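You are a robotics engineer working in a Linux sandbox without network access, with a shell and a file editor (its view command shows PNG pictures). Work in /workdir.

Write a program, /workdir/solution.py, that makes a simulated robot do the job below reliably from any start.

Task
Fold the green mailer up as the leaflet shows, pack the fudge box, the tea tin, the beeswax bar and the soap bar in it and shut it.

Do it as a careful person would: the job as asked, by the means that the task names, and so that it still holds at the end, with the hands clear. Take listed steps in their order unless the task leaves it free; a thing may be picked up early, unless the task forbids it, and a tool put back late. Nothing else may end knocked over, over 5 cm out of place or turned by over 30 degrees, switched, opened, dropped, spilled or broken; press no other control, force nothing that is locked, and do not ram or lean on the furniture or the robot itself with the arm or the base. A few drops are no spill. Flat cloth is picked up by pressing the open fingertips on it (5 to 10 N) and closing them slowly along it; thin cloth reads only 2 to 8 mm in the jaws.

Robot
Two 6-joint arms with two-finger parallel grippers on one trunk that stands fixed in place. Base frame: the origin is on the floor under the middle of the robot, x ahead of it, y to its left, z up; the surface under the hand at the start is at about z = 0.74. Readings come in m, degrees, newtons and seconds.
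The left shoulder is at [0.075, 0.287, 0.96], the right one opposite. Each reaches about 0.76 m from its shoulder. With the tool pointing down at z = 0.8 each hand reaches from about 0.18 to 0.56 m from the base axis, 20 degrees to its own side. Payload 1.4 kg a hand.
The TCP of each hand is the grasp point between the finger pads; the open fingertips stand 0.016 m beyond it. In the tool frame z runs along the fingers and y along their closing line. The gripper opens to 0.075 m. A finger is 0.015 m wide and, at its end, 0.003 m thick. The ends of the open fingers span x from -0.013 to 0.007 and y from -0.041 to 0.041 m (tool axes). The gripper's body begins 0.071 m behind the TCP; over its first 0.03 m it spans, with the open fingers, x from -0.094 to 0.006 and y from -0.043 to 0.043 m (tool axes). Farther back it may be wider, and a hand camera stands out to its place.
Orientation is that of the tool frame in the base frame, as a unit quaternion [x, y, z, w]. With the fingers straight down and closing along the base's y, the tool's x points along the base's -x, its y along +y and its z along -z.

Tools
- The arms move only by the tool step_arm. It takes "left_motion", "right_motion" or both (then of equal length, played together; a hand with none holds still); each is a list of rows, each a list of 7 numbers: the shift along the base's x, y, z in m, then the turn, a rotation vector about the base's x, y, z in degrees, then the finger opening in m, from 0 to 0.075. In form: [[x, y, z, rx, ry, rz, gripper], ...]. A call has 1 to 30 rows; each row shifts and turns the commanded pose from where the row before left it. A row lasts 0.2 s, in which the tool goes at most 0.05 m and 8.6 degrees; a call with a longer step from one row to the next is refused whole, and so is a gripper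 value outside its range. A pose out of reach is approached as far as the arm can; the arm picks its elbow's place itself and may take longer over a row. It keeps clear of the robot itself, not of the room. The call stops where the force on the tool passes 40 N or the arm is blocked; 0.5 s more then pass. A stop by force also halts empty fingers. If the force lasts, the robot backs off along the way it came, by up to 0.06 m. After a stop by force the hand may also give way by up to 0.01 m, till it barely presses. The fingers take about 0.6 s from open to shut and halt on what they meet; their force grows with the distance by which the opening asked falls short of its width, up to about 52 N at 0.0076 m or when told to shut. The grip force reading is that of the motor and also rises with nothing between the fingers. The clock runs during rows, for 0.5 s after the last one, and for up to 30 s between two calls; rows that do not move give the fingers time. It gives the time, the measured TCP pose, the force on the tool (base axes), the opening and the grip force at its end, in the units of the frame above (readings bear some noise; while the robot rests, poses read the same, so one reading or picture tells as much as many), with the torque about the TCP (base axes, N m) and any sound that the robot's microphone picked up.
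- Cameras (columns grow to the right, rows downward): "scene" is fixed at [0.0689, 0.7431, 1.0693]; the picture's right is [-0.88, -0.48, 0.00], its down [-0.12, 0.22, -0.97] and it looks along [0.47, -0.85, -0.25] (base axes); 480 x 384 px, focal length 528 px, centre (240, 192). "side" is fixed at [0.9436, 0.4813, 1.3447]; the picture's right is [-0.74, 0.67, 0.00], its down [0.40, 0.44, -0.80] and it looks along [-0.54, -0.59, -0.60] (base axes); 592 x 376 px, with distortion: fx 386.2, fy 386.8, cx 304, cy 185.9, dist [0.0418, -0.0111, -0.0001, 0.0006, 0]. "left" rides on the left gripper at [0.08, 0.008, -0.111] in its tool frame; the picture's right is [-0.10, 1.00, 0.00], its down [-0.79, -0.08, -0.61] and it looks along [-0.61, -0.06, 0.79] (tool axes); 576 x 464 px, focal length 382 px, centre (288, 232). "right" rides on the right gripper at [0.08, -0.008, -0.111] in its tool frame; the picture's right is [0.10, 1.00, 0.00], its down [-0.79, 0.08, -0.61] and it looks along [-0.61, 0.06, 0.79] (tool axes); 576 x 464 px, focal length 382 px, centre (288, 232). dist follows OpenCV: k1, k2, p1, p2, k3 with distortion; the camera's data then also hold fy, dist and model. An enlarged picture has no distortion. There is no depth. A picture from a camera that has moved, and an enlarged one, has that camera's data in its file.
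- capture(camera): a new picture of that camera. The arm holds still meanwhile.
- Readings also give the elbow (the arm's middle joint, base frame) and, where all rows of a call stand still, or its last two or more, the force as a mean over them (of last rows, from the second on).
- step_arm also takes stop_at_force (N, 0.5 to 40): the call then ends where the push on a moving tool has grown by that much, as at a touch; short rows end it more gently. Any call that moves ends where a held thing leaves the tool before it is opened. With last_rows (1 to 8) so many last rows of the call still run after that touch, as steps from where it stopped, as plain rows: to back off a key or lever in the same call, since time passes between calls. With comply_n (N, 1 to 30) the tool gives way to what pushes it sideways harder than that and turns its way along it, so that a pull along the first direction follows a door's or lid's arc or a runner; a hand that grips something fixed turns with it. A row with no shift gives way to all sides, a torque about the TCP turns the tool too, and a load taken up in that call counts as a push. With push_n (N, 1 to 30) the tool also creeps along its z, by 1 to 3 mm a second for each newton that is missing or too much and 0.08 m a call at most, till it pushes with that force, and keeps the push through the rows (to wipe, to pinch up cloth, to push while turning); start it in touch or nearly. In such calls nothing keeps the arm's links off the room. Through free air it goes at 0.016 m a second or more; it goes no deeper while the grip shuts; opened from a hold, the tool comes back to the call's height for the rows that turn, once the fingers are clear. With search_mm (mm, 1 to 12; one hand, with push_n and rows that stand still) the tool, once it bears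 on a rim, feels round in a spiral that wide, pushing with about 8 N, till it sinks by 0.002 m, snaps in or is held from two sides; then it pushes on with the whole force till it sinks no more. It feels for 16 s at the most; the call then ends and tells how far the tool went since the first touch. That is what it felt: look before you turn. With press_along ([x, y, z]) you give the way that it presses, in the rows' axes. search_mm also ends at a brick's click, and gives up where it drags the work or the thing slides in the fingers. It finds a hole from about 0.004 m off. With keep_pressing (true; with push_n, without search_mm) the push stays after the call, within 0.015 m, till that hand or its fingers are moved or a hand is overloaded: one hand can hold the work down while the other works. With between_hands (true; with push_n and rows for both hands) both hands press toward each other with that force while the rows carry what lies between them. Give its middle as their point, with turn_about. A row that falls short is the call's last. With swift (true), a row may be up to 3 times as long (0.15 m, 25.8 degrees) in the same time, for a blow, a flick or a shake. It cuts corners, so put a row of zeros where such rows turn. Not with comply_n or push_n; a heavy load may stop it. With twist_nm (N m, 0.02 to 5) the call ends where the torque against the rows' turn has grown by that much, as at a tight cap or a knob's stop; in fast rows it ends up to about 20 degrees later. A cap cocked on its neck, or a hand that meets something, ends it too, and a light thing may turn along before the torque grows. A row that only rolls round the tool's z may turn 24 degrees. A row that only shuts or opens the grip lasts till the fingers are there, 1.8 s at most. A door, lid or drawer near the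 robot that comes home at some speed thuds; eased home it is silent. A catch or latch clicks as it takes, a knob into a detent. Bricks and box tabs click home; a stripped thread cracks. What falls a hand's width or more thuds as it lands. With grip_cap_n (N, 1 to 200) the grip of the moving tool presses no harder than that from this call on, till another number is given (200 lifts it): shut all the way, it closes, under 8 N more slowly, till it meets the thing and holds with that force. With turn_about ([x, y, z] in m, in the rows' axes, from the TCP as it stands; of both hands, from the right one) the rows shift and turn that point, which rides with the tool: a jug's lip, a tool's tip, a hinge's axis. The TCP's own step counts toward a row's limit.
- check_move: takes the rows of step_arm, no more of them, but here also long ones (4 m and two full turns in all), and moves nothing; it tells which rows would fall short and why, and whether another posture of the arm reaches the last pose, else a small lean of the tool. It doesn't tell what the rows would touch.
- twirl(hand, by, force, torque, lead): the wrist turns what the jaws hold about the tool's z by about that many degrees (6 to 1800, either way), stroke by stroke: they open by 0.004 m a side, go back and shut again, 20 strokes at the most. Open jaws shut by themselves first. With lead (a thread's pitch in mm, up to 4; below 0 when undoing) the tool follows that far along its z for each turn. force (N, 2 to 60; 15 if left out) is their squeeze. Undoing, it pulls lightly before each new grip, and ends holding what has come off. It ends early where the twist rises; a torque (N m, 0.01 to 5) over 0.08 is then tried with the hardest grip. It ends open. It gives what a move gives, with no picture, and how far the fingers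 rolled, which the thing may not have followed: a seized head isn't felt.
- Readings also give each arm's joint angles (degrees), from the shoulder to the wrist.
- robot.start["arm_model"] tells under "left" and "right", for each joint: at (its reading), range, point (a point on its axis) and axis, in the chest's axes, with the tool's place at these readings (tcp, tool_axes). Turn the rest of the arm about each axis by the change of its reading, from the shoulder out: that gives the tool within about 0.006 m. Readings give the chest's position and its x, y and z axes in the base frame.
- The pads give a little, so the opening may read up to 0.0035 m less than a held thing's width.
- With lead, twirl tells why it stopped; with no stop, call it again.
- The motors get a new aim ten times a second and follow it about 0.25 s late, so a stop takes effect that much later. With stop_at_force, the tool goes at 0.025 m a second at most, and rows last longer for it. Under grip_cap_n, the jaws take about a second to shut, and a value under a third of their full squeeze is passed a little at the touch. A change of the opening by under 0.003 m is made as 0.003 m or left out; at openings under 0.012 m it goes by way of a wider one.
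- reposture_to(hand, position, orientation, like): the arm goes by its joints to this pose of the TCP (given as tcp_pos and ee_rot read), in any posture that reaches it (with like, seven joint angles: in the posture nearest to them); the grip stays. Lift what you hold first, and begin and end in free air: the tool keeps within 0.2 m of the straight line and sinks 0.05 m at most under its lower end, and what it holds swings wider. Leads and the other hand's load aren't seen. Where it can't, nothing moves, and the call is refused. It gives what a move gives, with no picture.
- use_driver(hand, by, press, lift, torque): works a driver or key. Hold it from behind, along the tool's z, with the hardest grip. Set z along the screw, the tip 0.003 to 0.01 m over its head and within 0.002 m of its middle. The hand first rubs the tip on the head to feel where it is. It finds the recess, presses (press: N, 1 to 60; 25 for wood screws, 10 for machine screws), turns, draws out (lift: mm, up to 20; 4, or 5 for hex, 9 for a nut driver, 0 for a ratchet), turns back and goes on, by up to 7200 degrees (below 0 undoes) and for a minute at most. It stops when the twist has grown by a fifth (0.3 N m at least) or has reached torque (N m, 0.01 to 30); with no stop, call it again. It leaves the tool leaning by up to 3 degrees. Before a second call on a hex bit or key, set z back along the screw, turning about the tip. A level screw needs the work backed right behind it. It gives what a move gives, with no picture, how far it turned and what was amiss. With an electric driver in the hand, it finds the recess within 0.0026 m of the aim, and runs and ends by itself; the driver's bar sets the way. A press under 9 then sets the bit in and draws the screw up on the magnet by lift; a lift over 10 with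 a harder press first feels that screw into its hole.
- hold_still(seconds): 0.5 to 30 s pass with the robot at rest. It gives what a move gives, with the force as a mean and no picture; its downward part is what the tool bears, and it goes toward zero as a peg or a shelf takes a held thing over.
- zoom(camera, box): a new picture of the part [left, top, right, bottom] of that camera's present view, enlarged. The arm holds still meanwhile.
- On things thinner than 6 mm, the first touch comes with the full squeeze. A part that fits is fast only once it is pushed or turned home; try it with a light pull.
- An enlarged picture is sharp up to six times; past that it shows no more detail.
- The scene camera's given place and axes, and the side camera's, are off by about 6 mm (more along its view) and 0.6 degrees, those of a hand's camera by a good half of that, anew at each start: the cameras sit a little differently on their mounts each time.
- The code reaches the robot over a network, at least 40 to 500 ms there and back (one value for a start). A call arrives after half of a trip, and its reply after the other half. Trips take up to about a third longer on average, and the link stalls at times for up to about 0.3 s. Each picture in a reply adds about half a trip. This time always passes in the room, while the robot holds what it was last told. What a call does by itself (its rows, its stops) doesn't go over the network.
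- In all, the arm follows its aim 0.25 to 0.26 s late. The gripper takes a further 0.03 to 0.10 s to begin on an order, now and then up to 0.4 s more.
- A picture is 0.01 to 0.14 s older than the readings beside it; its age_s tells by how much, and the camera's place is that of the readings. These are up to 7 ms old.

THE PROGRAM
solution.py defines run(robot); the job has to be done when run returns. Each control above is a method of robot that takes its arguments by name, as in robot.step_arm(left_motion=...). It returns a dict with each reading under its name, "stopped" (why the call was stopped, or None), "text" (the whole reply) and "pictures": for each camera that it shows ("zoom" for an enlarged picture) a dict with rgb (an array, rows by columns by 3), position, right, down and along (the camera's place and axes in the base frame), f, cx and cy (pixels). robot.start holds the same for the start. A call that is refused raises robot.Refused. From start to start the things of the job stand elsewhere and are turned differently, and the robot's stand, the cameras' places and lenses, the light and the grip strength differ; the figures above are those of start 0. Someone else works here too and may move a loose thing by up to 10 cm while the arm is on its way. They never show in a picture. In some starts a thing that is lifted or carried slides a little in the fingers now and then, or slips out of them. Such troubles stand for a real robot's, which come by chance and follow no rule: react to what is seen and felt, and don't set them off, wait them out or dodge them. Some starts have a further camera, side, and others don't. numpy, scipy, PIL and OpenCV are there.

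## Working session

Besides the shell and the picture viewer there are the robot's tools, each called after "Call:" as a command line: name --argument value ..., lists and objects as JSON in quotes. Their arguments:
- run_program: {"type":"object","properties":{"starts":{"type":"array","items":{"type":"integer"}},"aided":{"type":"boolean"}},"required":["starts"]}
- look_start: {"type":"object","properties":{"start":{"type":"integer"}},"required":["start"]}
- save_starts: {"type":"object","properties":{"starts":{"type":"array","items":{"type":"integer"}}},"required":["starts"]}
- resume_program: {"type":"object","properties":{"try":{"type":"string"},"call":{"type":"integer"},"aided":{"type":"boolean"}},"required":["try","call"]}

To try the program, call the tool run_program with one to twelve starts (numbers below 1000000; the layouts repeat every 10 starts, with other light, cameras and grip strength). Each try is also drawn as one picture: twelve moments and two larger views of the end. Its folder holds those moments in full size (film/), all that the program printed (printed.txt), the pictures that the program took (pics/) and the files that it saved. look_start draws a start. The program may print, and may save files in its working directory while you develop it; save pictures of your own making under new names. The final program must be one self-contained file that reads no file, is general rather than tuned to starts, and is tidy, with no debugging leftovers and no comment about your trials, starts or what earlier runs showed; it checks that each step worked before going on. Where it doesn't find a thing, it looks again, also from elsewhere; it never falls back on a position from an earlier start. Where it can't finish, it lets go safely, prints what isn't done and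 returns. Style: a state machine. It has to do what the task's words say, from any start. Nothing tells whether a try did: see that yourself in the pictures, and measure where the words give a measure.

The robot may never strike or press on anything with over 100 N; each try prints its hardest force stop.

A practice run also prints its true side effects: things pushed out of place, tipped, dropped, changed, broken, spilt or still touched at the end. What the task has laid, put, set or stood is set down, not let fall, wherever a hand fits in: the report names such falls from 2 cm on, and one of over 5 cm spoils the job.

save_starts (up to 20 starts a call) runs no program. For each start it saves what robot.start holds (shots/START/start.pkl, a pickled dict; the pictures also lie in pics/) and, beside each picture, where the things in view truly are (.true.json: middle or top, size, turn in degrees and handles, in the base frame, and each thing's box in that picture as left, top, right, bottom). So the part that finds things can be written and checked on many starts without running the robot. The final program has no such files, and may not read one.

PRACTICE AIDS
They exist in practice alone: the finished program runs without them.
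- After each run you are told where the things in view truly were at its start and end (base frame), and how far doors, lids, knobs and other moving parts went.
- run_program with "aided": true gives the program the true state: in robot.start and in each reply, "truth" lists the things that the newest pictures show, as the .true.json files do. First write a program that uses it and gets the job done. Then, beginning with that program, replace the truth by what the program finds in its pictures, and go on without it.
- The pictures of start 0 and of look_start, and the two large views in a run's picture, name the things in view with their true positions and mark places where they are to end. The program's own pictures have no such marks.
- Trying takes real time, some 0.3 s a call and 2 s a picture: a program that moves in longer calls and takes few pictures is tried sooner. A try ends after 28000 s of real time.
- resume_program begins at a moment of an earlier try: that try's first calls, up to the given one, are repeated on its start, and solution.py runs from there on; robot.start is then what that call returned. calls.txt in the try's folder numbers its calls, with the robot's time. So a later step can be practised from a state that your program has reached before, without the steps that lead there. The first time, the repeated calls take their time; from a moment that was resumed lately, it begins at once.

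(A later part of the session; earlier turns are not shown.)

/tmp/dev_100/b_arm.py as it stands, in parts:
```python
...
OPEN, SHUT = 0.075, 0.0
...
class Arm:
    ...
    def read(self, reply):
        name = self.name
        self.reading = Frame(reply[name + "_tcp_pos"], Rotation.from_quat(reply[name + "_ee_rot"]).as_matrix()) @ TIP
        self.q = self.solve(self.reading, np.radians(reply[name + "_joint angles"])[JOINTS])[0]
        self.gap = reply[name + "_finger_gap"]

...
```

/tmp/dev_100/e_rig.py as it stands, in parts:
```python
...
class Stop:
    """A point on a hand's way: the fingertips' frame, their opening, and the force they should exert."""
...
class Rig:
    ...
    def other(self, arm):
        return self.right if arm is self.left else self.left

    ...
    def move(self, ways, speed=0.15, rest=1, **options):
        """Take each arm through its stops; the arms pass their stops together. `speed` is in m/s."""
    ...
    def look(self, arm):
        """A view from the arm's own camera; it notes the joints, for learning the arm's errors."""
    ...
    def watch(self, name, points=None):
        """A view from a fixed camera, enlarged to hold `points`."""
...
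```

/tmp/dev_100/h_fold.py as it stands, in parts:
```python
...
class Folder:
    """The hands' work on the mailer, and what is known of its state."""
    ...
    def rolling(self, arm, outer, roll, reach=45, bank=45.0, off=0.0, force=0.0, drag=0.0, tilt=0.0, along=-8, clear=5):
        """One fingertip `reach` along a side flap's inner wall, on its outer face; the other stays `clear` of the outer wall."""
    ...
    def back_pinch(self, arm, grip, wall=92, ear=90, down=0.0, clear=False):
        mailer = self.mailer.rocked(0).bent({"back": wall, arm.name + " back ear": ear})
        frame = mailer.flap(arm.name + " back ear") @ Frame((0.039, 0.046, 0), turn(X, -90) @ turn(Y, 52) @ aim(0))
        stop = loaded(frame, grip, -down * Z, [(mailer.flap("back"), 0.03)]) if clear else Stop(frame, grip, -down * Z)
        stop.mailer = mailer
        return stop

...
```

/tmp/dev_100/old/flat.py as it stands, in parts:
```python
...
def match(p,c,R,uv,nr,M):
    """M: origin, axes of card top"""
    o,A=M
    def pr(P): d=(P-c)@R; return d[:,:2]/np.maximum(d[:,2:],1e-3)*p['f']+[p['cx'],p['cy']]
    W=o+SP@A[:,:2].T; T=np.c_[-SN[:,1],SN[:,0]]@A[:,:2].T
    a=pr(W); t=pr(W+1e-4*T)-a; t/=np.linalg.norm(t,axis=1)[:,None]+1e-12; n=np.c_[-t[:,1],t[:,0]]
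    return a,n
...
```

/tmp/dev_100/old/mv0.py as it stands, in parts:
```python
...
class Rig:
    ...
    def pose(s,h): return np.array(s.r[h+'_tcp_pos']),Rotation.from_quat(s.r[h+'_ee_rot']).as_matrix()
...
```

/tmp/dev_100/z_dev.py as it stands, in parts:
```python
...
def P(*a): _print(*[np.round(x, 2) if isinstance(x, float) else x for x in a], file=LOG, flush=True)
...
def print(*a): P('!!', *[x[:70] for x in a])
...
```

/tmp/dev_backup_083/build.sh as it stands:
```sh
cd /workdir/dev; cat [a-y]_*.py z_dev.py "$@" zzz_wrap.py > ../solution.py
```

```bash
cd /workdir; cat lv; ls runs | tr '\n' ' ' | cut -c1-3000; echo; ./lv 100_start51 488 547 215 | grep -E "begin_roll|end_roll|roll_side|raise_side|heard|hold_back" | cut -c1-215
```

```text
#!/bin/sh
# full log between two calls: lv pattern from to [width]
d=$(ls -d /workdir/runs/$1* | tail -1); awk -v a=$2 -v b=$3 '{ if (match($0,/[\[@][0-9]+[\] ]/) && RSTART<22 && $0 !~ /^ (loc|put|scan|see)/) n=substr($0,RSTART+1,RLENGTH-2)+0; if (n>=a && n<=b) print }' $d/log.txt | sed 's/  */ /g; s/\[ /[/g' | cut -c1-${4:-220}
002_start5 003_start5 004_start0 005_start4 006_start4 007_start4 008_start4 009_start4 010_start4 011_start0 012_start0 013_start0 014_start0 015_start0 016_start0 017_start0 018_start0 019_start0 020_start0 021_start0 022_start0 023_start0 024_start0 025_start0 026_start0 027_start0 028_start0 029_start0 030_start0 031_start0 032_start0 033_start0 034_start0 035_start0 036_start0 037_start0 038_start0 039_start0 040_start0 041_start0 042_start0 043_start0 044_start0 045_start0 046_start0 047_start0 048_start0 049_start0 050_start0 051_start0 052_start0 053_start0 054_start0 055_start0 056_start0 057_start0 058_start0 059_start0 060_start0 061_start0 062_start0 063_start0 064_start0 065_start0 066_start0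 067_start0 068_start0 069_start0 070_start0 071_start0 072_start0 073_start0 074_start0 075_start0 076_start0 077_start0 078_start0 079_start0 080_start0 081_start11 081_start12 081_start13 081_start14 081_start15 081_start16 081_start17 081_start18 081_start19 081_start20 082_start13 084_start4 085_start4 086_start4 087_start4 088_start4 089_start4 090_start4 091_start4 092_start4 093_start30 093_start31 093_start32 093_start33 094_start40 094_start42 094_start43 094_start45 095_start46 095_start47 095_start48 095_start49 096_start47 097_start47 098_start47 099_start47 100_start50 100_start51 100_start52 100_start53 

 [494] .hold_back_wall l [-100.1 19.5 41.5] m[5 0 2] r1 g1.9 P[0 1 -13] F10/54 | 378 1 742 -87.0 LbE=88 LfE=81 back=91 front=85
 [495] .begin_roll travel r | 378 1 742 -87.0 LbE=88 LfE=81 back=92 front=85
 [496] .begin_roll r [204.2 -10.8 53.6] m[0 -3 0] r0 g0.0 F4/42 | 378 1 742 -87.0 LbE=88 LfE=81 Router=36 RfE=83
 [497] .begin_roll r [95.2 -8.9 72.4] m[1 -1 2] r0 g59.8 P[-3 1 -4] F6/1 | 377 3 741 -88.0 Rtop=26 Rinner=35 LbE=89 RfE=90 Router=90 LfE=81 RbE=90
 [498] .roll_side l [-104.1 21.9 44.3] m[1 0 2] r0 g1.9 P[1 1 -7] F8/54 | 376 3 741 -87.0 Rtop=27 Rinner=35 LbE=88 RfE=90 Router=90 LfE=81 RbE=90
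 [499] .end_roll r [98.8 -10.8 7.2] m[0 -3 -3] r1 g31.3 P[2 0 -1] F4/1 | 376 3 741 -87.0 RfE=90 Rinner=64 Router=89 LbE=88 Rtop=97 LfE=81 RbE=90
 [500] .end_roll r [107.1 -13.7 7.1] m[1 -6 -5] r1 g8.4 F3/54 | 375 4 742 -88.0 RfE=90 Router=90 Rinner=109 LbE=89 Rtop=71 LfE=81 RbE=90
 [501] .end_roll r [107.1 -13.8 7.1] m[1 -6 -5] r2 g9.0 F3/14 | 375 4 742 -88.0 RfE=90 Router=90 Rinner=109 LbE=89 Rtop=71 LfE=81 RbE=90
 [502] .end_roll r [106.8 -14.1 6.3] m[1 -6 -5] r2 g9.0 F3/14 | 375 4 742 -88.0 RfE=90 Router=90 Rinner=108 LbE=90 Rtop=73 LfE=81 RbE=90
 [503] .end_roll r [106.8 -14.1 6.5] m[1 -6 -5] r2 g8.4 F4/54 | 375 4 742 -88.0 RfE=90 Router=90 Rinner=108 LbE=90 Rtop=72 LfE=81 RbE=90
 [504] .end_roll r [105.9 -9.9 11. ] m[0 -2 -1] r1 g30.4 F2/0 | 375 4 742 -88.0 Router=90 RfE=90 Rinner=106 LbE=90 Rtop=73 LfE=81 RbE=90
 [505] .end_roll r [104.7 -8.3 17.6] m[-1 0 -1] r1 g30.4 F2/0 | 375 4 742 -88.0 Rinner=106 Router=90 RfE=90 LbE=90 Rtop=74 RbE=90 LfE=81
 [506] .end_roll r [106.4 -9.3 18. ] m[0 -1 -1] r0 g8.4 F1/54 | 375 5 742 -88.0 Router=90 Rinner=106 RfE=90 LbE=90 Rtop=74 LfE=81 RbE=90
 [507] .end_roll r [106.3 -9.5 18.1] m[0 -1 -1] r0 g9.0 F1/17 | 375 5 742 -88.0 Router=90 Rinner=106 RfE=90 LbE=90 Rtop=75 LfE=81 RbE=90
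 [508] heard: click, click
 [508] .end_roll r [109.2 -11.5 12.3] m[3 -4 -6] r1 g9.0 F5/14 | 374 3 745 -89.0 t2 RfE=90 Router=90 Rinner=99 LbE=90 Rtop=81 LfE=81 RbE=90
 [509] .end_roll r [109.2 -12.3 11.8] m[3 -4 -7] r2 g30.1 F1/0 | 375 3 743 -88.0 t1 RfE=90 Router=90 Rinner=98 LbE=90 Rtop=81 LfE=81 RbE=90
 [510] .end_roll r [109.2 -40.1 85.7] m[3 -2 -2] r1 g30.1 F3/0 | 375 2 743 -88.0 t1 LbE=90 LfE=81 Rtop=81 RfE=90 Rinner=98 Router=90 RbE=90
 [511] .roll_side l [-112.6 23.2 44.1] m[2 0 2] r0 g1.9 P[0 1 -7] F4/54 | 375 2 742 -88.0 LbE=77 LfE=81 Rtop=81 RfE=90 Rinner=98 Router=90
== roll_sides @517
 [518] .raise_side travel l | 382 1 741 -86.0 LfE=81 LbE=74 Rtop=81 RfE=90 Router=90
 [525] .raise_side l [-271.1 -20.1 28.8] m[-3 0 -3] r1 g0.0 F3/41 | 397 1 746 -88.0 t4 RfE=90 front=91 Rinner=98 Rtop=81 Router=90 RbE=90 back=89
 [528] .raise_side r [60. -43.9 89.4] m[5 -4 -3] r1 g2.5 F6/54 | 386 -4 771 -86.0 t23 RfE=90 front=90 Rinner=98 Rtop=81 Router=90 RbE=90 back=89
 [529] .raise_side l [-221.4 -28. 13.6] m[-4 1 0] r0 g0.0 F4/41 | 386 -6 770 -86.0 t23 RfE=90 front=90 Rinner=98 Rtop=81 Router=90 RbE=90 LfE=81
 [530] .raise_side r [60.5 -69.2 37.8] m[5 1 -1] r1 g2.5 P[0 0 -10] F11/54 ; l [-218.8 -16.2 20.9] m[-4 -1 -4] r1 g0.0 F4/41 | 383 -8 746 -88.0 t4 Linner=6 RfE=90 front=90 Ltop=6 Rinner=98 Rtop=81 Router=90 Louter=1
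 [531] .raise_side l [-179.5 -9. 80.1] m[-1 -1 1] r0 g0.0 P[3 1 -1] F4/41 | 384 -8 743 -88.0 t1 Linner=9 RfE=90 front=87 Ltop=16 Rinner=98 Rtop=81 Router=90 Louter=35 LfE=82 RbE=90
 [532] .raise_side r [60.3 -66.1 37.8] m[5 0 -2] r1 g2.5 P[0 0 -11] F14/54 ; l [-129.2 -7.6 110.7] m[1 0 4] r0 g0.0 P[3 1 -2] F2/41 | 384 -8 741 -88.0 Linner=7 RfE=90 front=91 Ltop=14 Rinner=98 Rtop=81 Router=90 Lou
 [533] .raise_side l [-110.3 -7.1 105.7] m[0 1 2] r0 g13.0 P[2 1 -1] F3/0 | 384 -8 741 -88.0 Linner=6 Ltop=14 RfE=90 front=91 Rinner=98 Rtop=81 Router=90 Louter=80 LfE=89
 [534] .roll_side l [-92.5 -4.4 76. ] m[1 4 5] r1 g59.2 P[2 1 -4] F5/0 ; r [60.6 -66.7 37.9] m[5 1 -1] r2 g2.5 P[0 0 -10] F8/54 | 384 -8 741 -88.0 Ltop=31 Linner=14 Louter=90 LfE=90 RfE=90 front=90 LbE=90 Rinner=98 
 [535] .end_roll l [-89.9 -7.3 16.1] m[9 1 5] r2 g31.3 P[-2 2 -6] F5/1 | 383 -8 742 -88.0 LfE=90 Louter=89 Linner=73 Ltop=91 LbE=90 RfE=90 front=90 Rinner=98 Rtop=81 Router=90
 [536] .end_roll l [-98.2 -10.6 14.9] m[8 -3 3] r2 g8.4 F4/54 | 382 -5 742 -87.0 LfE=90 Louter=90 Linner=107 Ltop=73 LbE=90 RfE=90 front=90 Rinner=98 Rtop=81 Router=90
 [537] .end_roll l [-98.2 -10.6 14.9] m[8 -3 3] r2 g9.0 F4/14 | 382 -5 742 -87.0 LfE=90 Louter=90 Linner=107 Ltop=73 LbE=90 RfE=90 front=89 Rinner=98 Rtop=81 Router=90
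 [538] heard: click, click
 [538] .end_roll l [-98.3 -10.5 11.4] m[7 -2 0] r2 g9.3 F4/11 | 382 -5 742 -87.0 LfE=90 Louter=90 Linner=100 Ltop=80 LbE=90 RfE=90 front=89 Rinner=98 Rtop=81 Router=90
 [539] .end_roll l [-98.4 -9.4 12.9] m[7 -1 1] r1 g30.1 F3/0 | 382 -5 742 -87.0 Louter=90 Linner=100 LfE=90 Ltop=80 LbE=90 RfE=90 front=89 Rinner=98 Rtop=81 Router=90
 [540] .end_roll l [-102.7 -41.5 80.6] m[3 -3 0] r1 g30.1 F3/0 | 382 -5 742 -87.0 Ltop=80 RfE=90 front=89 LfE=90 Linner=100 Louter=90 Rinner=98 Rtop=81 Router=90 LbE=90
== roll_sides @547
```

```bash
cd /workdir; cat > /tmp/rolls.py <<'E'
import glob,re
for d in sorted(glob.glob('/workdir/runs/*')):
    n=d.split('/')[-1]
    if int(n[:3])<76: continue
    try: L=open(d+'/log.txt').read().split('\n')
    except: continue
    out=[];last=None;k=0
    for l in L:
        m=re.match(r'\s+\[(\d+)\] \.(\w+) ([lr]) ',l)
        if 'heard' in l and out and k: out[-1]+='*'
        if not m: continue
        if m[2] in('begin_roll','roll_side','raise_side','end_roll'):
            a=dict(re.findall(r'([LR](?:top|inner))=(-?\d+)',l))
            s=m[3].upper()
            if m[2]=='end_roll':
                if k==0: out.append(f"| @{m[1]} {s} {last and last.get(s+'top')}/{last and last.get(s+'inner')} ->")
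                k+=1
                if k<=4 and k!=3: out.append(f"{a.get(s+'top')}/{a.get(s+'inner')}")
            else: last=a;k=0
    if out: print(n,' '.join(out))
E
python3 /tmp/rolls.py; diff <(grep -n "^ROLL" /tmp/dev_093/h_fold.py) <(grep -n "^ROLL" /tmp/dev_095/h_fold.py)
```

```text
089_start4 | @367 R 17/24 -> 90/70 73/107* 81/100 | @390 L 17/13 -> 98/63 72/108* 81/100
093_start31 | @382 R 18/27 -> 89/73 75/105 80/100 | @410 R 79/100 -> 79/100* 80/100 80/100 | @437 L 19/13 -> 98/63 73/107* 80/100
094_start45 | @339 R 16/22 -> 56/106 59/120 61/119 | @400 R 37/81 -> 37/80 37/80 | @471 R 36/80 -> 36/80 37/80 | @508 R 36/80 -> 36/80 36/80
095_start46 | @469 R 6/5 -> 76/None 86/None | @513 R 53/None -> 53/None 53/None 53/None | @552 R 97/6 -> 43/76 40/80 | @592 R 54/46 -> 86/80 72/108* 81/99 | @668 L 16/-4 -> 66/3 67/3
095_start47 | @433 R 22/4 -> 74/10 75/13 79/11 | @484 R 54/33 -> 95/67 70/110* 82/99 | @510 L 5/4 -> 98/63 77/104* 81/100
095_start49 | @442 R 6/5 -> 75/None 108/None | @482 R {}/{} -> 46/None 46/None 46/None | @580 R {}/{} -> 58/None 58/None 58/None
100_start50 | @369 R 16/46 -> 31/124 56/123 60/120
100_start51 | @499 R 27/35 -> 97/64 71/109 73/108* | @535 L 31/14 -> 91/73 73/107* 80/100
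100_start53 | @344 R 17/44 -> 32/125 56/123 60/120 | @382 R 31/71 -> 55/121 59/120 60/120 | @419 R 31/71 -> 55/121 59/121 60/120 | @456 R 31/71 -> 55/121 59/121 60/119
1c1,2
< 47:ROLL = [(62, 38, 42, 3, 1.7), (85, 38, 30, 2, 2), (105, 38, 20, 2, 2.3), (122, 38, 12, 1, 2.5), (138, 46, 8, 1, 2.7),
---
> 51:ROLL = [(42, 24, 45, 3), (62, 28, 42, 3), (85, 33, 30, 2), (105, 38, 20, 2), (122, 44, 12, 1), (138, 49, 8, 1), (152, 54, 5, 0), (162, 56, 3, 0)]
> 52:ROLL_AGAIN = [(105, 18, 25, 2), (122, 24, 14, 1), (138, 32, 8, 1), (152, 44, 5, 0), (162, 56, 3, 0)]
```

```bash
cd /workdir; ./lv 095_start46 462 470 200; echo; ./lv 095_start47 427 434 200; echo; ./lv 095_start47 478 485 200; echo;  ./lv 095_start47 505 511 230; sed -n '/def begin_roll/,/def cupping/p' /tmp/dev_095/h_fold.py | head -14; grep -n "for pose in way" /tmp/dev_095/h_fold.py
```

```text
 [462] .pinch l [-119.7 45.6 56.1] m[-2 2 0] r1 g39.9 F2 | 391 7 741 -90.0 LbE=75 LfE=80 back=63 front=84
 [463] .pinch l [-118.6 44.8 54.5] m[-1 1 -1] r0 g2.1 F2 | 391 7 741 -90.0 LbE=75 LfE=80 back=63 front=84
 [464] .hold_back_wall l [-98.7 19.5 39.2] m[6 0 0] r1 g2.1 P[-1 -1 -10] F10 | 392 7 742 -90.0 LbE=89 LfE=80 back=91 front=84
 [465] .begin_roll travel r | 392 7 742 -90.0 LbE=89 LfE=80 back=91 front=84
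 [466] .begin_roll r [199.3 -9.5 51. ] m[0 -2 -2] r0 g0.0 F2 | 392 7 742 -90.0 LbE=89 LfE=80 Router=37 RfE=81
 [467] .begin_roll r [109.1 -8.1 90.7] m[-1 0 2] r1 g12.0 P[-2 0 -1] F5 | 390 8 742 -91.0 Rinner=7 LbE=90 Rtop=8 LfE=80 Router=90 RfE=90 Rwing=-2 RbE=90
 [468] .roll_side l [-107. 22.2 42.5] m[-2 0 0] r0 g2.1 P[0 0 -5] F7 | 386 11 742 -92.0 Rinner=5 LbE=91 Rtop=6 LfE=80 Router=90 RfE=90 RbE=90
 [469] JUMP green mailer 23 -3
 [469] .end_roll r [97.6 28.8 62.2] m[-1 37 52] r8 g31.8 P[-3 8 -26] F32 | 382 34 742 -95.0 LbE=99 Rtop=76 RbE=98 LfE=80 Router=91 Rwing=3 RfE=98
 [470] .end_roll r [78.9 33.6 66.9] m[-27 42 55] r11 g0.0 F25 | 384 34 742 -94.0 LbE=98 Rtop=86 RbE=92 LfE=80 Router=90 Rwing=-3 RfE=94

 [427] .hold_back_wall l [-104.2 22. 40.8] m[1 3 2] r1 g2.0 P[0 0 -12] F13 | 393 0 742 -87.0 LbE=88 LfE=81 back=92 front=79
 [429] .begin_roll travel r | 393 0 742 -87.0 LbE=88 LfE=81 back=92 Rtop=15 front=79
 [430] .begin_roll r [195.3 -7.9 64.1] m[3 0 1] r1 g0.0 F3 | 393 0 742 -87.0 LbE=88 LfE=81 Rtop=15 Router=46 RfE=79
 [431] .begin_roll r [108.7 -8.1 90.9] m[-2 0 2] r1 g12.1 P[-2 0 -1] F4 | 393 0 742 -87.0 Rinner=7 LbE=88 Rtop=27 LfE=81 RfE=89 Router=86 RbE=90 Rwing=-4
 [432] .roll_side l [-104.8 22.8 42.7] m[1 1 1] r0 g2.0 P[0 0 -5] F7 | 392 1 742 -87.0 Rinner=4 LbE=89 Rtop=22 LfE=81 RfE=90 Router=89 RbE=90
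 [433] .end_roll r [80.3 56. 71.5] m[-19 64 61] r14 g32.0 P[-2 3 -19] F19 | 396 1 741 -85.0 LbE=87 Rinner=10 Rtop=74 RbE=90 LfE=81 Router=90 RfE=99
 [434] .end_roll r [90.3 57.6 69.5] m[-15 66 58] r15 g0.0 F18 | 396 1 741 -85.0 LbE=87 Rtop=75 Rinner=13 RbE=90 LfE=81 Router=90 RfE=100

 [478] .hold_back_wall l [-104.3 19.5 39.2] m[1 0 0] r0 g2.0 P[0 0 -12] F17 | 385 -2 742 -89.0 LbE=89 LfE=81 back=90 front=83
 [479] .begin_roll travel r | 385 -2 742 -89.0 LbE=89 LfE=81 Rinner=33 Rtop=57 RfE=81 Router=48
 [480] .begin_roll r [164.4 -32.6 86.1] m[1 0 0] r0 g74.5 F3 | 385 -2 742 -89.0 LbE=89 LfE=81 Rtop=57 Rinner=33 RfE=81 Router=48
 [481] .begin_roll r [119.9 -7.3 55.6] m[1 1 1] r0 g74.5 F4 | 385 -2 742 -89.0 Rtop=65 Rinner=35 LbE=89 Router=53 RfE=82 LfE=81 RbE=88
 [482] .begin_roll r [79. -20.7 59.7] m[-5 -13 0] r3 g69.0 P[-6 2 -2] F7 | 379 4 742 -93.0 t1 Rtop=54 Rinner=33 LbE=94 Router=90 RfE=93 LfE=81 RbE=90
 [483] .roll_side l [-108.6 23.1 41.2] m[-3 1 -1] r1 g2.0 P[0 0 -4] F9 | 380 7 744 -93.0 t2 Rtop=54 Rinner=33 LbE=94 RfE=93 Router=90 LfE=81 RbE=90
 [484] .end_roll r [92.6 -3.8 16.9] m[-6 4 6] r2 g32.0 P[3 1 -3] F4 | 381 7 742 -92.0 Router=89 Rinner=67 LbE=94 Rtop=95 RfE=90 RbE=90 LfE=81
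 [485] .end_roll r [101.9 -1.6 17.8] m[-4 6 6] r2 g8.6 F3 | 383 3 741 -91.0 Router=90 Rinner=110 LbE=92 Rtop=70 RfE=90 RbE=90 LfE=81

 [505] .raise_side r [58.9 -67.8 40.1] m[4 2 1] r1 g2.3 P[0 0 -11] F11 ; l [-218.8 -16.7 19.6] m[-4 -2 -5] r1 g0.0 F4 | 390 -5 747 -92.0 t5 Linner=6 RfE=90 front=90 Ltop=6 Rinner=98 Rtop=82 Router=90 Louter=10 RbE=90 LfE=81
 [506] .raise_side l [-177.6 -6.9 79.3] m[1 1 0] r1 g0.0 P[-1 -1 2] F5 | 390 -5 744 -92.0 t2 Linner=9 RfE=90 Ltop=10 front=88 Rinner=98 Rtop=82 Router=90 Louter=39 LfE=83 LbE=82
 [507] .raise_side r [58.8 -63.8 40.6] m[4 2 1] r1 g2.3 P[0 0 -13] F14 ; l [-129.4 -7.1 106.2] m[1 1 -1] r0 g0.0 P[-1 -1 1] F4 | 390 -5 742 -92.0 Linner=6 RfE=90 Ltop=7 front=91 Rinner=98 Rtop=82 Router=90 Louter=72 LfE=89
 [508] .raise_side l [-110.3 -8.8 102.2] m[0 -1 -2] r1 g12.9 P[0 0 1] F3 | 390 -5 742 -92.0 Linner=6 Ltop=7 RfE=90 front=91 Rinner=98 Rtop=82 Router=90 Louter=86 LfE=89
 [509] .roll_side l [-107.7 -10.5 85.5] m[2 -2 -2] r1 g12.9 P[0 -1 1] F3 ; r [59.2 -64.9 40.4] m[4 2 1] r1 g2.3 P[-1 0 -11] F9 | 390 -5 743 -92.0 t1 Linner=4 Ltop=5 RfE=90 front=91 Louter=90 LfE=90 Rinner=98 Rtop=82 Router=90 LbE=
 [510] .end_roll l [-91.8 -5.1 15.4] m[7 3 5] r2 g32.0 P[-3 0 -2] F4 | 390 -5 742 -92.0 Louter=89 LfE=90 Linner=63 Ltop=98 LbE=90 RfE=90 front=89 Rinner=98 Rtop=82 Router=90
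 [511] .end_roll l [-99.6 -7.8 14.1] m[6 0 2] r1 g8.6 F4 | 390 -3 742 -91.0 Louter=90 Linner=104 LfE=90 Ltop=77 LbE=90 RfE=90 front=89 Rinner=98 Rtop=82 Router=90
    def begin_roll(self, arm):
        """Swing a raised side flap up against the ears; returns the rest of the way for rolling it."""
        rig, (outer, top, inner) = self.rig, (self.mailer.angles[f"{arm.name} {part}"] for part in ("outer", "top", "inner"))
        if top + inner < 55:
            rig.travel({arm: raised(self.rolling(arm, outer - 3, 0, 85, off=15), 0.03)})
            rig.move({arm: [self.rolling(arm, outer - 3, 0, reach, off=14) for reach in (80, 34)]}, 0.1, rest=2)
            rig.move({arm: [self.rolling(arm, *pose, 45, 3, force) for *pose, force in ((50, 10, 32, 1), (70, 16, 27, 2), (88, 22, 22, 3))]}, 0.08)
            return ROLL
        spot = self.cupping(arm, outer, 55, OPEN, 6) if outer < 75 else Stop(self.rolling(arm, 90, 176, 46, 0).frame, 0.035)
        rig.travel({arm: raised(withdrawn(spot, 0.07), 0.02)})
        rig.move({arm: withdrawn(spot, 0.06)}, 0.1, rest=2)
        rig.settle(arm, within=0.003)
        rig.move({arm: spot}, 0.08)
        if outer >= 75:
411:            rig.move({arm: [self.rolling(arm, 90, *pose, 110 / pose[1]) for pose in way]}, 0.08)
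```

```bash
cd /workdir; cat dev/l_job.py; ls runs/100_start50 | grep -v -E "^(c_|v_|o_|g_|scan)" ; ls runs/100_start50/pics | tail -20
```

```text
# ---------------------------------------------------------------- the job

EARS = [f"{hand} {wall} ear" for hand in ("right", "left") for wall in ("back", "front")]
WALLS, SIDE_WALLS, WINGS = ["front", "back"], ["right outer", "left outer"], ["left wing", "right wing"]
DOUBTS = {"start_front": WALLS, "raise_front": WALLS, "raise_back": WALLS, "fold_ears": EARS,
          "roll_sides": SIDE_WALLS + WALLS, "pack": [], "start_tuck": ["tuck"],
          "start_wings": WINGS, "finish_wings": WINGS, "shut_lid": ["lid", "tuck"]}
PATIENCE = {"clear_table": 24, "place_blank": 26, "fold_ears": 8, "roll_sides": 10, "pack": 20}


class Job:
    """The state machine. A state looks whether its aim is met and names the next one; if not, it works and stays."""

    def __init__(self, robot):
        rig = self.rig = Rig(robot)
        self.survey, self.shover, self.packer, self.folder = Survey(rig), Shover(rig), Packer(rig), Closer(rig)
        self.state, self.visits, self.shaken = "wake", Counter(), False

    @property
    def angles(self):
        return self.folder.mailer.angles

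    def run(self):
        while self.state != "done" and self.visits[self.state] < PATIENCE.get(self.state, 5):
            self.visits[self.state] += 1
            self.step()
        if self.state != "done":
            with suppress(Trouble, self.rig.robot.Refused):
                self.let_go()
            print(f"Not done: gave up at '{self.state.replace('_', ' ')}'; that step and all later ones remain.")

    def step(self):
        try:
            if self.shaken:
                self.recover()
            self.state = getattr(self, self.state)()
        except (Trouble, self.rig.robot.Refused) as trouble:
            print(f"{self.state.replace('_', ' ')}: {trouble}")
            self.shaken = True

    def let_go(self):
        self.packer.give_up_hold()
        self.rig.back_off()
        self.wake()

    def recover(self):
        """After trouble: let go safely, stand back and look at the mailer anew."""
        self.let_go()
        if self.state in DOUBTS:
            self.folder.observe(DOUBTS[self.state], (*SIDE, "scene"), rocking=self.state in ("start_front", "raise_front"))
        self.shaken = False

    def square_up(self, place):
        """Bring the mailer back before the robot if it has strayed; tells whether it had."""
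        miss = self.folder.mailer.frame.minus(place)
        if abs(miss[0]) < 0.011 and abs(miss[1]) < 0.02 and abs(miss[5]) < 0.08:
            return False
        self.folder.stand_back()
        self.folder.square_up(place)
        self.folder.survey()
        return True

    def look_at_blank(self):
        """Find the flat blank in the scene camera's and both hands' pictures."""
        rig, arms = self.rig, self.rig.arms.values()
        self.folder.stand_back()
        views = {"scene": rig.watch("scene")} | {arm.name: rig.look(arm) for arm in arms}
        for name, view in views.items():
            if not self.survey.count(name):
                view.spread = np.repeat([0.02, 0.06] if name in SIDE else [0.01, 0.012], 3)
        rough, _ = search_blank(views.values())
        mailer, shares, _ = fit(list(views.values()), rough, (0.03, 0.03, 1e-6, 1e-6, 1e-6, 0.2), scales=(45,) + COARSE)
        self.folder.confirm_sight(max(shares) > 0.4)
        self.folder.mailer = mailer
        return views

    def wake(self):
        self.folder.stand_back()
        for arm in self.rig.arms.values():
            self.rig.resume(arm, 0)
        return "calibrate"

    def calibrate(self):
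        if min(map(self.survey.count, SIDE)) >= 4:
            return "find_goods"
        views = self.look_at_blank()
        self.survey.begin(self.folder.mailer)
        for name, view in views.items():
            self.survey.add(name, view)
        self.survey.solve()
        self.survey.tour(SURVEY_POSES[:5])
        self.folder.mailer = self.survey.solve()
        return "calibrate"

    def find_goods(self):
        missing = [good for good in self.packer.goods if not good.frame]
        if not missing:
            return "clear_table"
        self.packer.scan(missing)
        return "find_goods"

    def clear_table(self):
        packer = self.packer
        missing = [good for good in packer.goods if not good.frame]
        if missing:
            packer.scan(missing)
            return "clear_table"
        astray = [good for good in packer.goods if not packer.is_parked(good)]
        if not astray:
            return "place_blank"
        packer.park(min(astray, key=lambda good: good.frame.origin[0]))
        return "clear_table"

    def place_blank(self):
        self.look_at_blank()
        frame = self.folder.mailer.frame
        miss = frame.minus(WORKPLACE.shifted(0.008 * X))
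        if np.linalg.norm(miss[:2]) < 0.015 and abs(miss[5]) < 0.06:
            return "recalibrate"
        obstacles = [flat(good.frame.origin) for good in self.packer.goods]
        self.shover.shove(frame, self.shover.plan(frame, WORKPLACE.shifted(0.008 * X), obstacles))
        return "place_blank"

    def recalibrate(self):
        self.survey.begin(self.folder.mailer)
        self.survey.add("scene", self.rig.watch("scene", self.folder.mailer.corners()))
        self.survey.tour(SURVEY_POSES[4:])
        self.folder.mailer = self.survey.solve()
        return "start_front"

    def start_front(self):
        if self.angles["front"] > 50:
            return "raise_front"
        if np.linalg.norm(self.folder.mailer.rocked(0).frame.minus(WORKPLACE) * [1, 1, 0, 0, 0, 0.2]) > 0.045:
            return "place_blank"
        self.folder.start_front()
        self.folder.survey(("front", "back"), rocking=True)
        return "start_front"

    def raise_front(self):
        if self.angles["front"] > 80:
            return "raise_back"
        self.folder.raise_front()
        self.folder.survey(("front", "back"), rocking=True)
        return "raise_front"

    def raise_back(self):
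        if self.angles["back"] > 68:
            return "fold_ears"
        self.square_up(NEAR_PLACE)
        self.folder.raise_back()
        self.folder.survey(("back",))
        return "raise_back"

    def fold_ears(self):
        open_ears = [name for name in EARS if self.angles[name] < 68]
        if not open_ears:
            return "roll_sides"
        hand = open_ears[0].split()[0]
        self.square_up(WORKPLACE)
        self.folder.fold_ears(self.rig.arms[hand], [name.split()[1] for name in open_ears if hand in name])
        self.folder.survey([name for name in EARS if hand in name])
        return "fold_ears"

    def roll_sides(self):
        loose = [name for name in SIDE_WALLS if name not in self.folder.locked]
        if not loose:
            return "pack"
        self.square_up(WORKPLACE.shifted(0.006 * X))
        self.folder.roll_side(self.rig.arms[loose[0].split()[0]])
        self.folder.survey((loose[0], *WALLS))
        return "roll_sides"

    def pack(self):
        packer = self.packer
        self.square_up(LID_PLACE)
        packer.inspect(self.folder.survey(), self.folder.mailer)
        mailer = self.folder.mailer
        askew = [good for good in packer.goods if good.packed and good.frame and good.nudges < 2 and packer.is_askew(good, mailer)]
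        waiting = [good for good in packer.goods if not good.packed]
        if askew:
            packer.nudge(askew[0], mailer)
        elif not waiting:
            return "start_tuck"
        elif not waiting[0].frame:
            packer.scan(waiting[:1])
        elif packer.can_pack(waiting[0]):
            packer.pack(waiting[0], mailer)
        else:
            packer.park(waiting[0])
        return "pack"

    def start_tuck(self):
        if self.angles["tuck"] > 40:
            return "start_wings"
        self.square_up(LID_PLACE)
        self.folder.start_tuck()
        self.folder.survey(("tuck",), cameras=(*SIDE, "scene"))
        return "start_tuck"

    def start_wings(self):
        if min(self.angles[hand + " wing"] for hand in SIDE) > 35:
            return "finish_wings"
        self.square_up(LID_PLACE)
        self.folder.start_wings()
        self.folder.survey(("left wing", "right wing"))
        return "start_wings"

    def finish_wings(self):
        if min(self.angles[hand + " wing"] for hand in SIDE) > 76:
            return "shut_lid"
        self.square_up(LID_PLACE)
        self.folder.finish_wings()
        self.folder.survey(("left wing", "right wing"))
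        return "finish_wings"

    def shut_lid(self):
        if self.angles["lid"] > 85:
            return "done"
        if self.angles["lid"] > 63:
            self.folder.press_lid()
        else:
            if self.angles["lid"] < 25:
                self.square_up(LID_PLACE)
            self.folder.shut_lid()
        self.folder.survey(("lid", "tuck"), cameras=(*SIDE, "scene"))
        return "shut_lid"


def run(robot):
    Job(robot).run()
calls.txt
film
film.png
log.txt
pics
printed.txt
solution.py
460_left.json
460_left.png
461_right.json
461_right.png
462_zoom.json
462_zoom.png
463_zoom.json
463_zoom.png
464_zoom.json
464_zoom.png
468_left.json
468_left.png
469_right.json
469_right.png
470_zoom.json
470_zoom.png
471_zoom.json
471_zoom.png
472_zoom.json
472_zoom.png
```

```bash
cd /workdir; cat > /tmp/e1.py <<'E'
def _exp(self, arm, way):
    rig = self.rig; other = rig.other(arm); spy = rig.robot
    rig.move({arm: [self.rolling(arm, 90, *pose, 0.9 * pose[0] / pose[1], 2.5 * (pose[0] > 120)) for pose in way]}, 0.08)
    def foot(reach, bank=0): return self.rolling(arm, 90, 176, reach, bank).frame
    def done():
        if rig.clicks >= c0 + 2: P('CLICKED'); raise SystemError
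    c0 = rig.clicks
    def shots(tag):
        pts = self.mailer.frame @ np.array([(0.09, 0.03, 0.0), (0.12, 0.08, 0.08), (0.09, 0.08, 0.0), (0.12, 0.03, 0.08)])
        for name in rig.fixed:
            cv2.imwrite(f'x_{tag}_{name}.png', rig.watch(name, pts).rgb[..., ::-1])
        cv2.imwrite(f'x_{tag}_r.png', rig.look(arm).rgb[..., ::-1]); cv2.imwrite(f'x_{tag}_l.png', rig.look(other).rgb[..., ::-1])
    def stroke(grip, r0, r1, push, gap=SHUT):
        P('--- stroke', grip, r0, r1, push, gap)
        rig.move({arm: Stop(foot(r0), 0.016)}, 0.05, rest=2, grip_cap_n=200)
        rig.move({arm: Stop(foot(r0), gap)}, rest=5, grip_cap_n=grip)
        rig.move({arm: Stop(foot(r0), gap, -push * Z)}, 0.05, rest=2)
        rig.move({arm: Stop(foot(r1), gap, -push * Z)}, 0.03, rest=2)
        rig.move({arm: Stop(foot(r1), gap)}, 0.05, rest=1)
        done()
    rig.move({arm: Stop(foot(50), SHUT)}, rest=4, grip_cap_n=200)
    shots('a')
    stroke(10, 36, 48, 10)
    stroke(20, 36, 46, 18)
    stroke(200, 36, 50, 3, 0.011)
    stroke(5, 36, 48, 6)
    P('--- back wall outward')
    rig.move({other: self.back_pinch(other, SHUT, 83, down=5, clear=True)}, 0.05)
    stroke(14, 36, 48, 14)
    rig.move({other: self.back_pinch(other, SHUT, 88, down=5, clear=True)}, 0.05)
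    P('--- bank')
    for grip in (25, 200):
        rig.move({arm: Stop(foot(42), 0.016)}, 0.05, rest=2, grip_cap_n=200)
        rig.move({arm: Stop(foot(42), SHUT)}, rest=5, grip_cap_n=grip)
        for bank in (-8, -16, 0, 8, 16, 0):
            P('bank', bank); rig.move({arm: Stop(foot(42, bank), SHUT, -8 * Z)}, 0.05, rest=2); done()
    shots('b')
    raise SystemError
Folder.end_roll = _exp
E
cd dev; cat build.sh; sh build.sh "STOP=('pack',); RESUME=('100_start53',334); TRIES=3" /tmp/e1.py
```

```text
# usage: build.sh "STOP=('x',); RESUME=('083_start0',12)" [extra file]
cd /workdir/dev; { cat [a-y]_*.py z_dev.py $2; echo "$1"; } > ../solution.py; python3 -m py_compile ../solution.py
```

Call:
resume_program --try "100_start53" --call 334 --aided true

```text
start 53: the program ran to its end; ended at 799 s after 102 calls; force stops 0; side effects: none; picture: runs/101_start53/film.png
truly, at the start (base frame, m): green mailer middle [0.398, 0.118, 0.741], turned -80.0 degrees; fudge box middle [0.351, 0.486, 0.749], turned 34.0 degrees; green mailer inside top [0.401, 0.118, 0.743], turned -80.0 degrees; tea tin middle [0.515, 0.473, 0.749], turned 60.0 degrees; beeswax bar middle [0.484, -0.254, 0.748], turned 49.0 degrees; soap bar middle [0.577, -0.142, 0.749], turned 143.0 degrees; green mailer left front ear middle [0.279, 0.234, 0.741], turned to -0.0 degrees (shut 90.0, open 0.0); green mailer left outer wall middle [0.374, 0.256, 0.741], turned to 0.0 degrees (shut 90.0, open 0.0); green mailer left wall top middle [0.368, 0.29, 0.741], turned to 0.0 degrees (shut 90.0, open 0.0); green mailer left inner wall middle [0.362, 0.324, 0.741], turned to 0.0 degrees (shut 90.0, open 0.0); green mailer front wall middle [0.301, 0.101, 0.741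], turned to 0.0 degrees (shut 90.0, open 0.0); green mailer left back ear middle [0.47, 0.267, 0.741], turned to 0.0 degrees (shut 90.0, open 0.0); green mailer back wall middle [0.494, 0.134, 0.741], turned to -0.0 degrees (shut 90.0, open 0.0); green mailer left lid wing middle [0.57, 0.27, 0.741], turned to 0.0 degrees (shut 90.0, open 0.0); green mailer right front ear middle [0.325, -0.031, 0.741], turned to -0.0 degrees (shut 90.0, open 0.0); green mailer right outer wall middle [0.421, -0.02, 0.741], turned to 0.0 degrees (shut 90.0, open 0.0)
truly, at the end (base frame, m): green mailer middle [0.314, -0.013, 0.8], turned -94.0 degrees; fudge box middle [0.351, 0.486, 0.749], turned 34.0 degrees; green mailer inside top [0.318, -0.013, 0.798], turned -94.0 degrees; tea tin middle [0.515, 0.473, 0.749], turned 60.0 degrees; beeswax bar middle [0.353, -0.42, 0.748], turned -21.0 degrees; soap bar middle [0.44, -0.404, 0.749], turned 165.0 degrees; green mailer left inner wall middle [0.332, 0.196, 0.802], turned to 0.9 degrees (shut 90.0, open 0.0); green mailer right wall top middle [0.351, -0.163, 0.825], turned to 33.5 degrees (shut 90.0, open 0.0); green mailer right front ear middle [0.317, -0.123, 0.853], turned to 81.0 degrees (shut 90.0, open 0.0); green mailer right inner wall middle [0.367, -0.136, 0.833], turned to 69.7 degrees (shut 90.0, open 0.0); green mailer left wall top middle [0.328, 0.162, 0.801], turned to 1.1 degrees (shut 90.0, open 0.0); green mailer right outer wall middle [0.327, -0.142, 0.812], turned to 51.8 degrees (shut 90.0, open 0.0); green mailer left front ear middle [0.333, 0.096, 0.853], turned to 80.3 degrees (shut 90.0, open 0.0); green mailer left outer wall middle [0.325, 0.127, 0.801], turned to 0.8 degrees (shut 90.0, open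 0.0); green mailer right back ear middle [0.367, -0.128, 0.771], turned to 77.1 degrees (shut 90.0, open 0.0); green mailer left back ear middle [0.383, 0.094, 0.772], turned to 78.4 degrees (shut 90.0, open 0.0)
truly, parts that move: green mailer left front ear turns from 90 (shut) to 0 (open) degrees: -0 at the start, -35.6 to 154.7 on the way, 80.3 at the end; green mailer left outer wall turns from 90 (shut) to 0 (open) degrees: 0 at the start, 0 to 2.6 on the way, 0.8 at the end; green mailer left wall top turns from 90 (shut) to 0 (open) degrees: 0 at the start, 0 to 1.1 on the way, 1.1 at the end; green mailer left inner wall turns from 90 (shut) to 0 (open) degrees: 0 at the start, 0 to 0.9 on the way, 0.9 at the end; green mailer front wall turns from 90 (shut) to 0 (open) degrees: 0 at the start, 0 to 151.9 on the way, 81.9 at the end; green mailer left back ear turns from 90 (shut) to 0 (open) degrees: 0 at the start, -17.4 to 150.6 on the way, 78.4 at the end; green mailer back wall turns from 90 (shut) to 0 (open) degrees: -0 at the start, -0 to 92 on the way, 83.1 at the end; green mailer left lid wing turns from 90 (shut) to 0 (open) degrees: 0 at the start, 0 to 0.2 on the way, 0.2 at the end
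```

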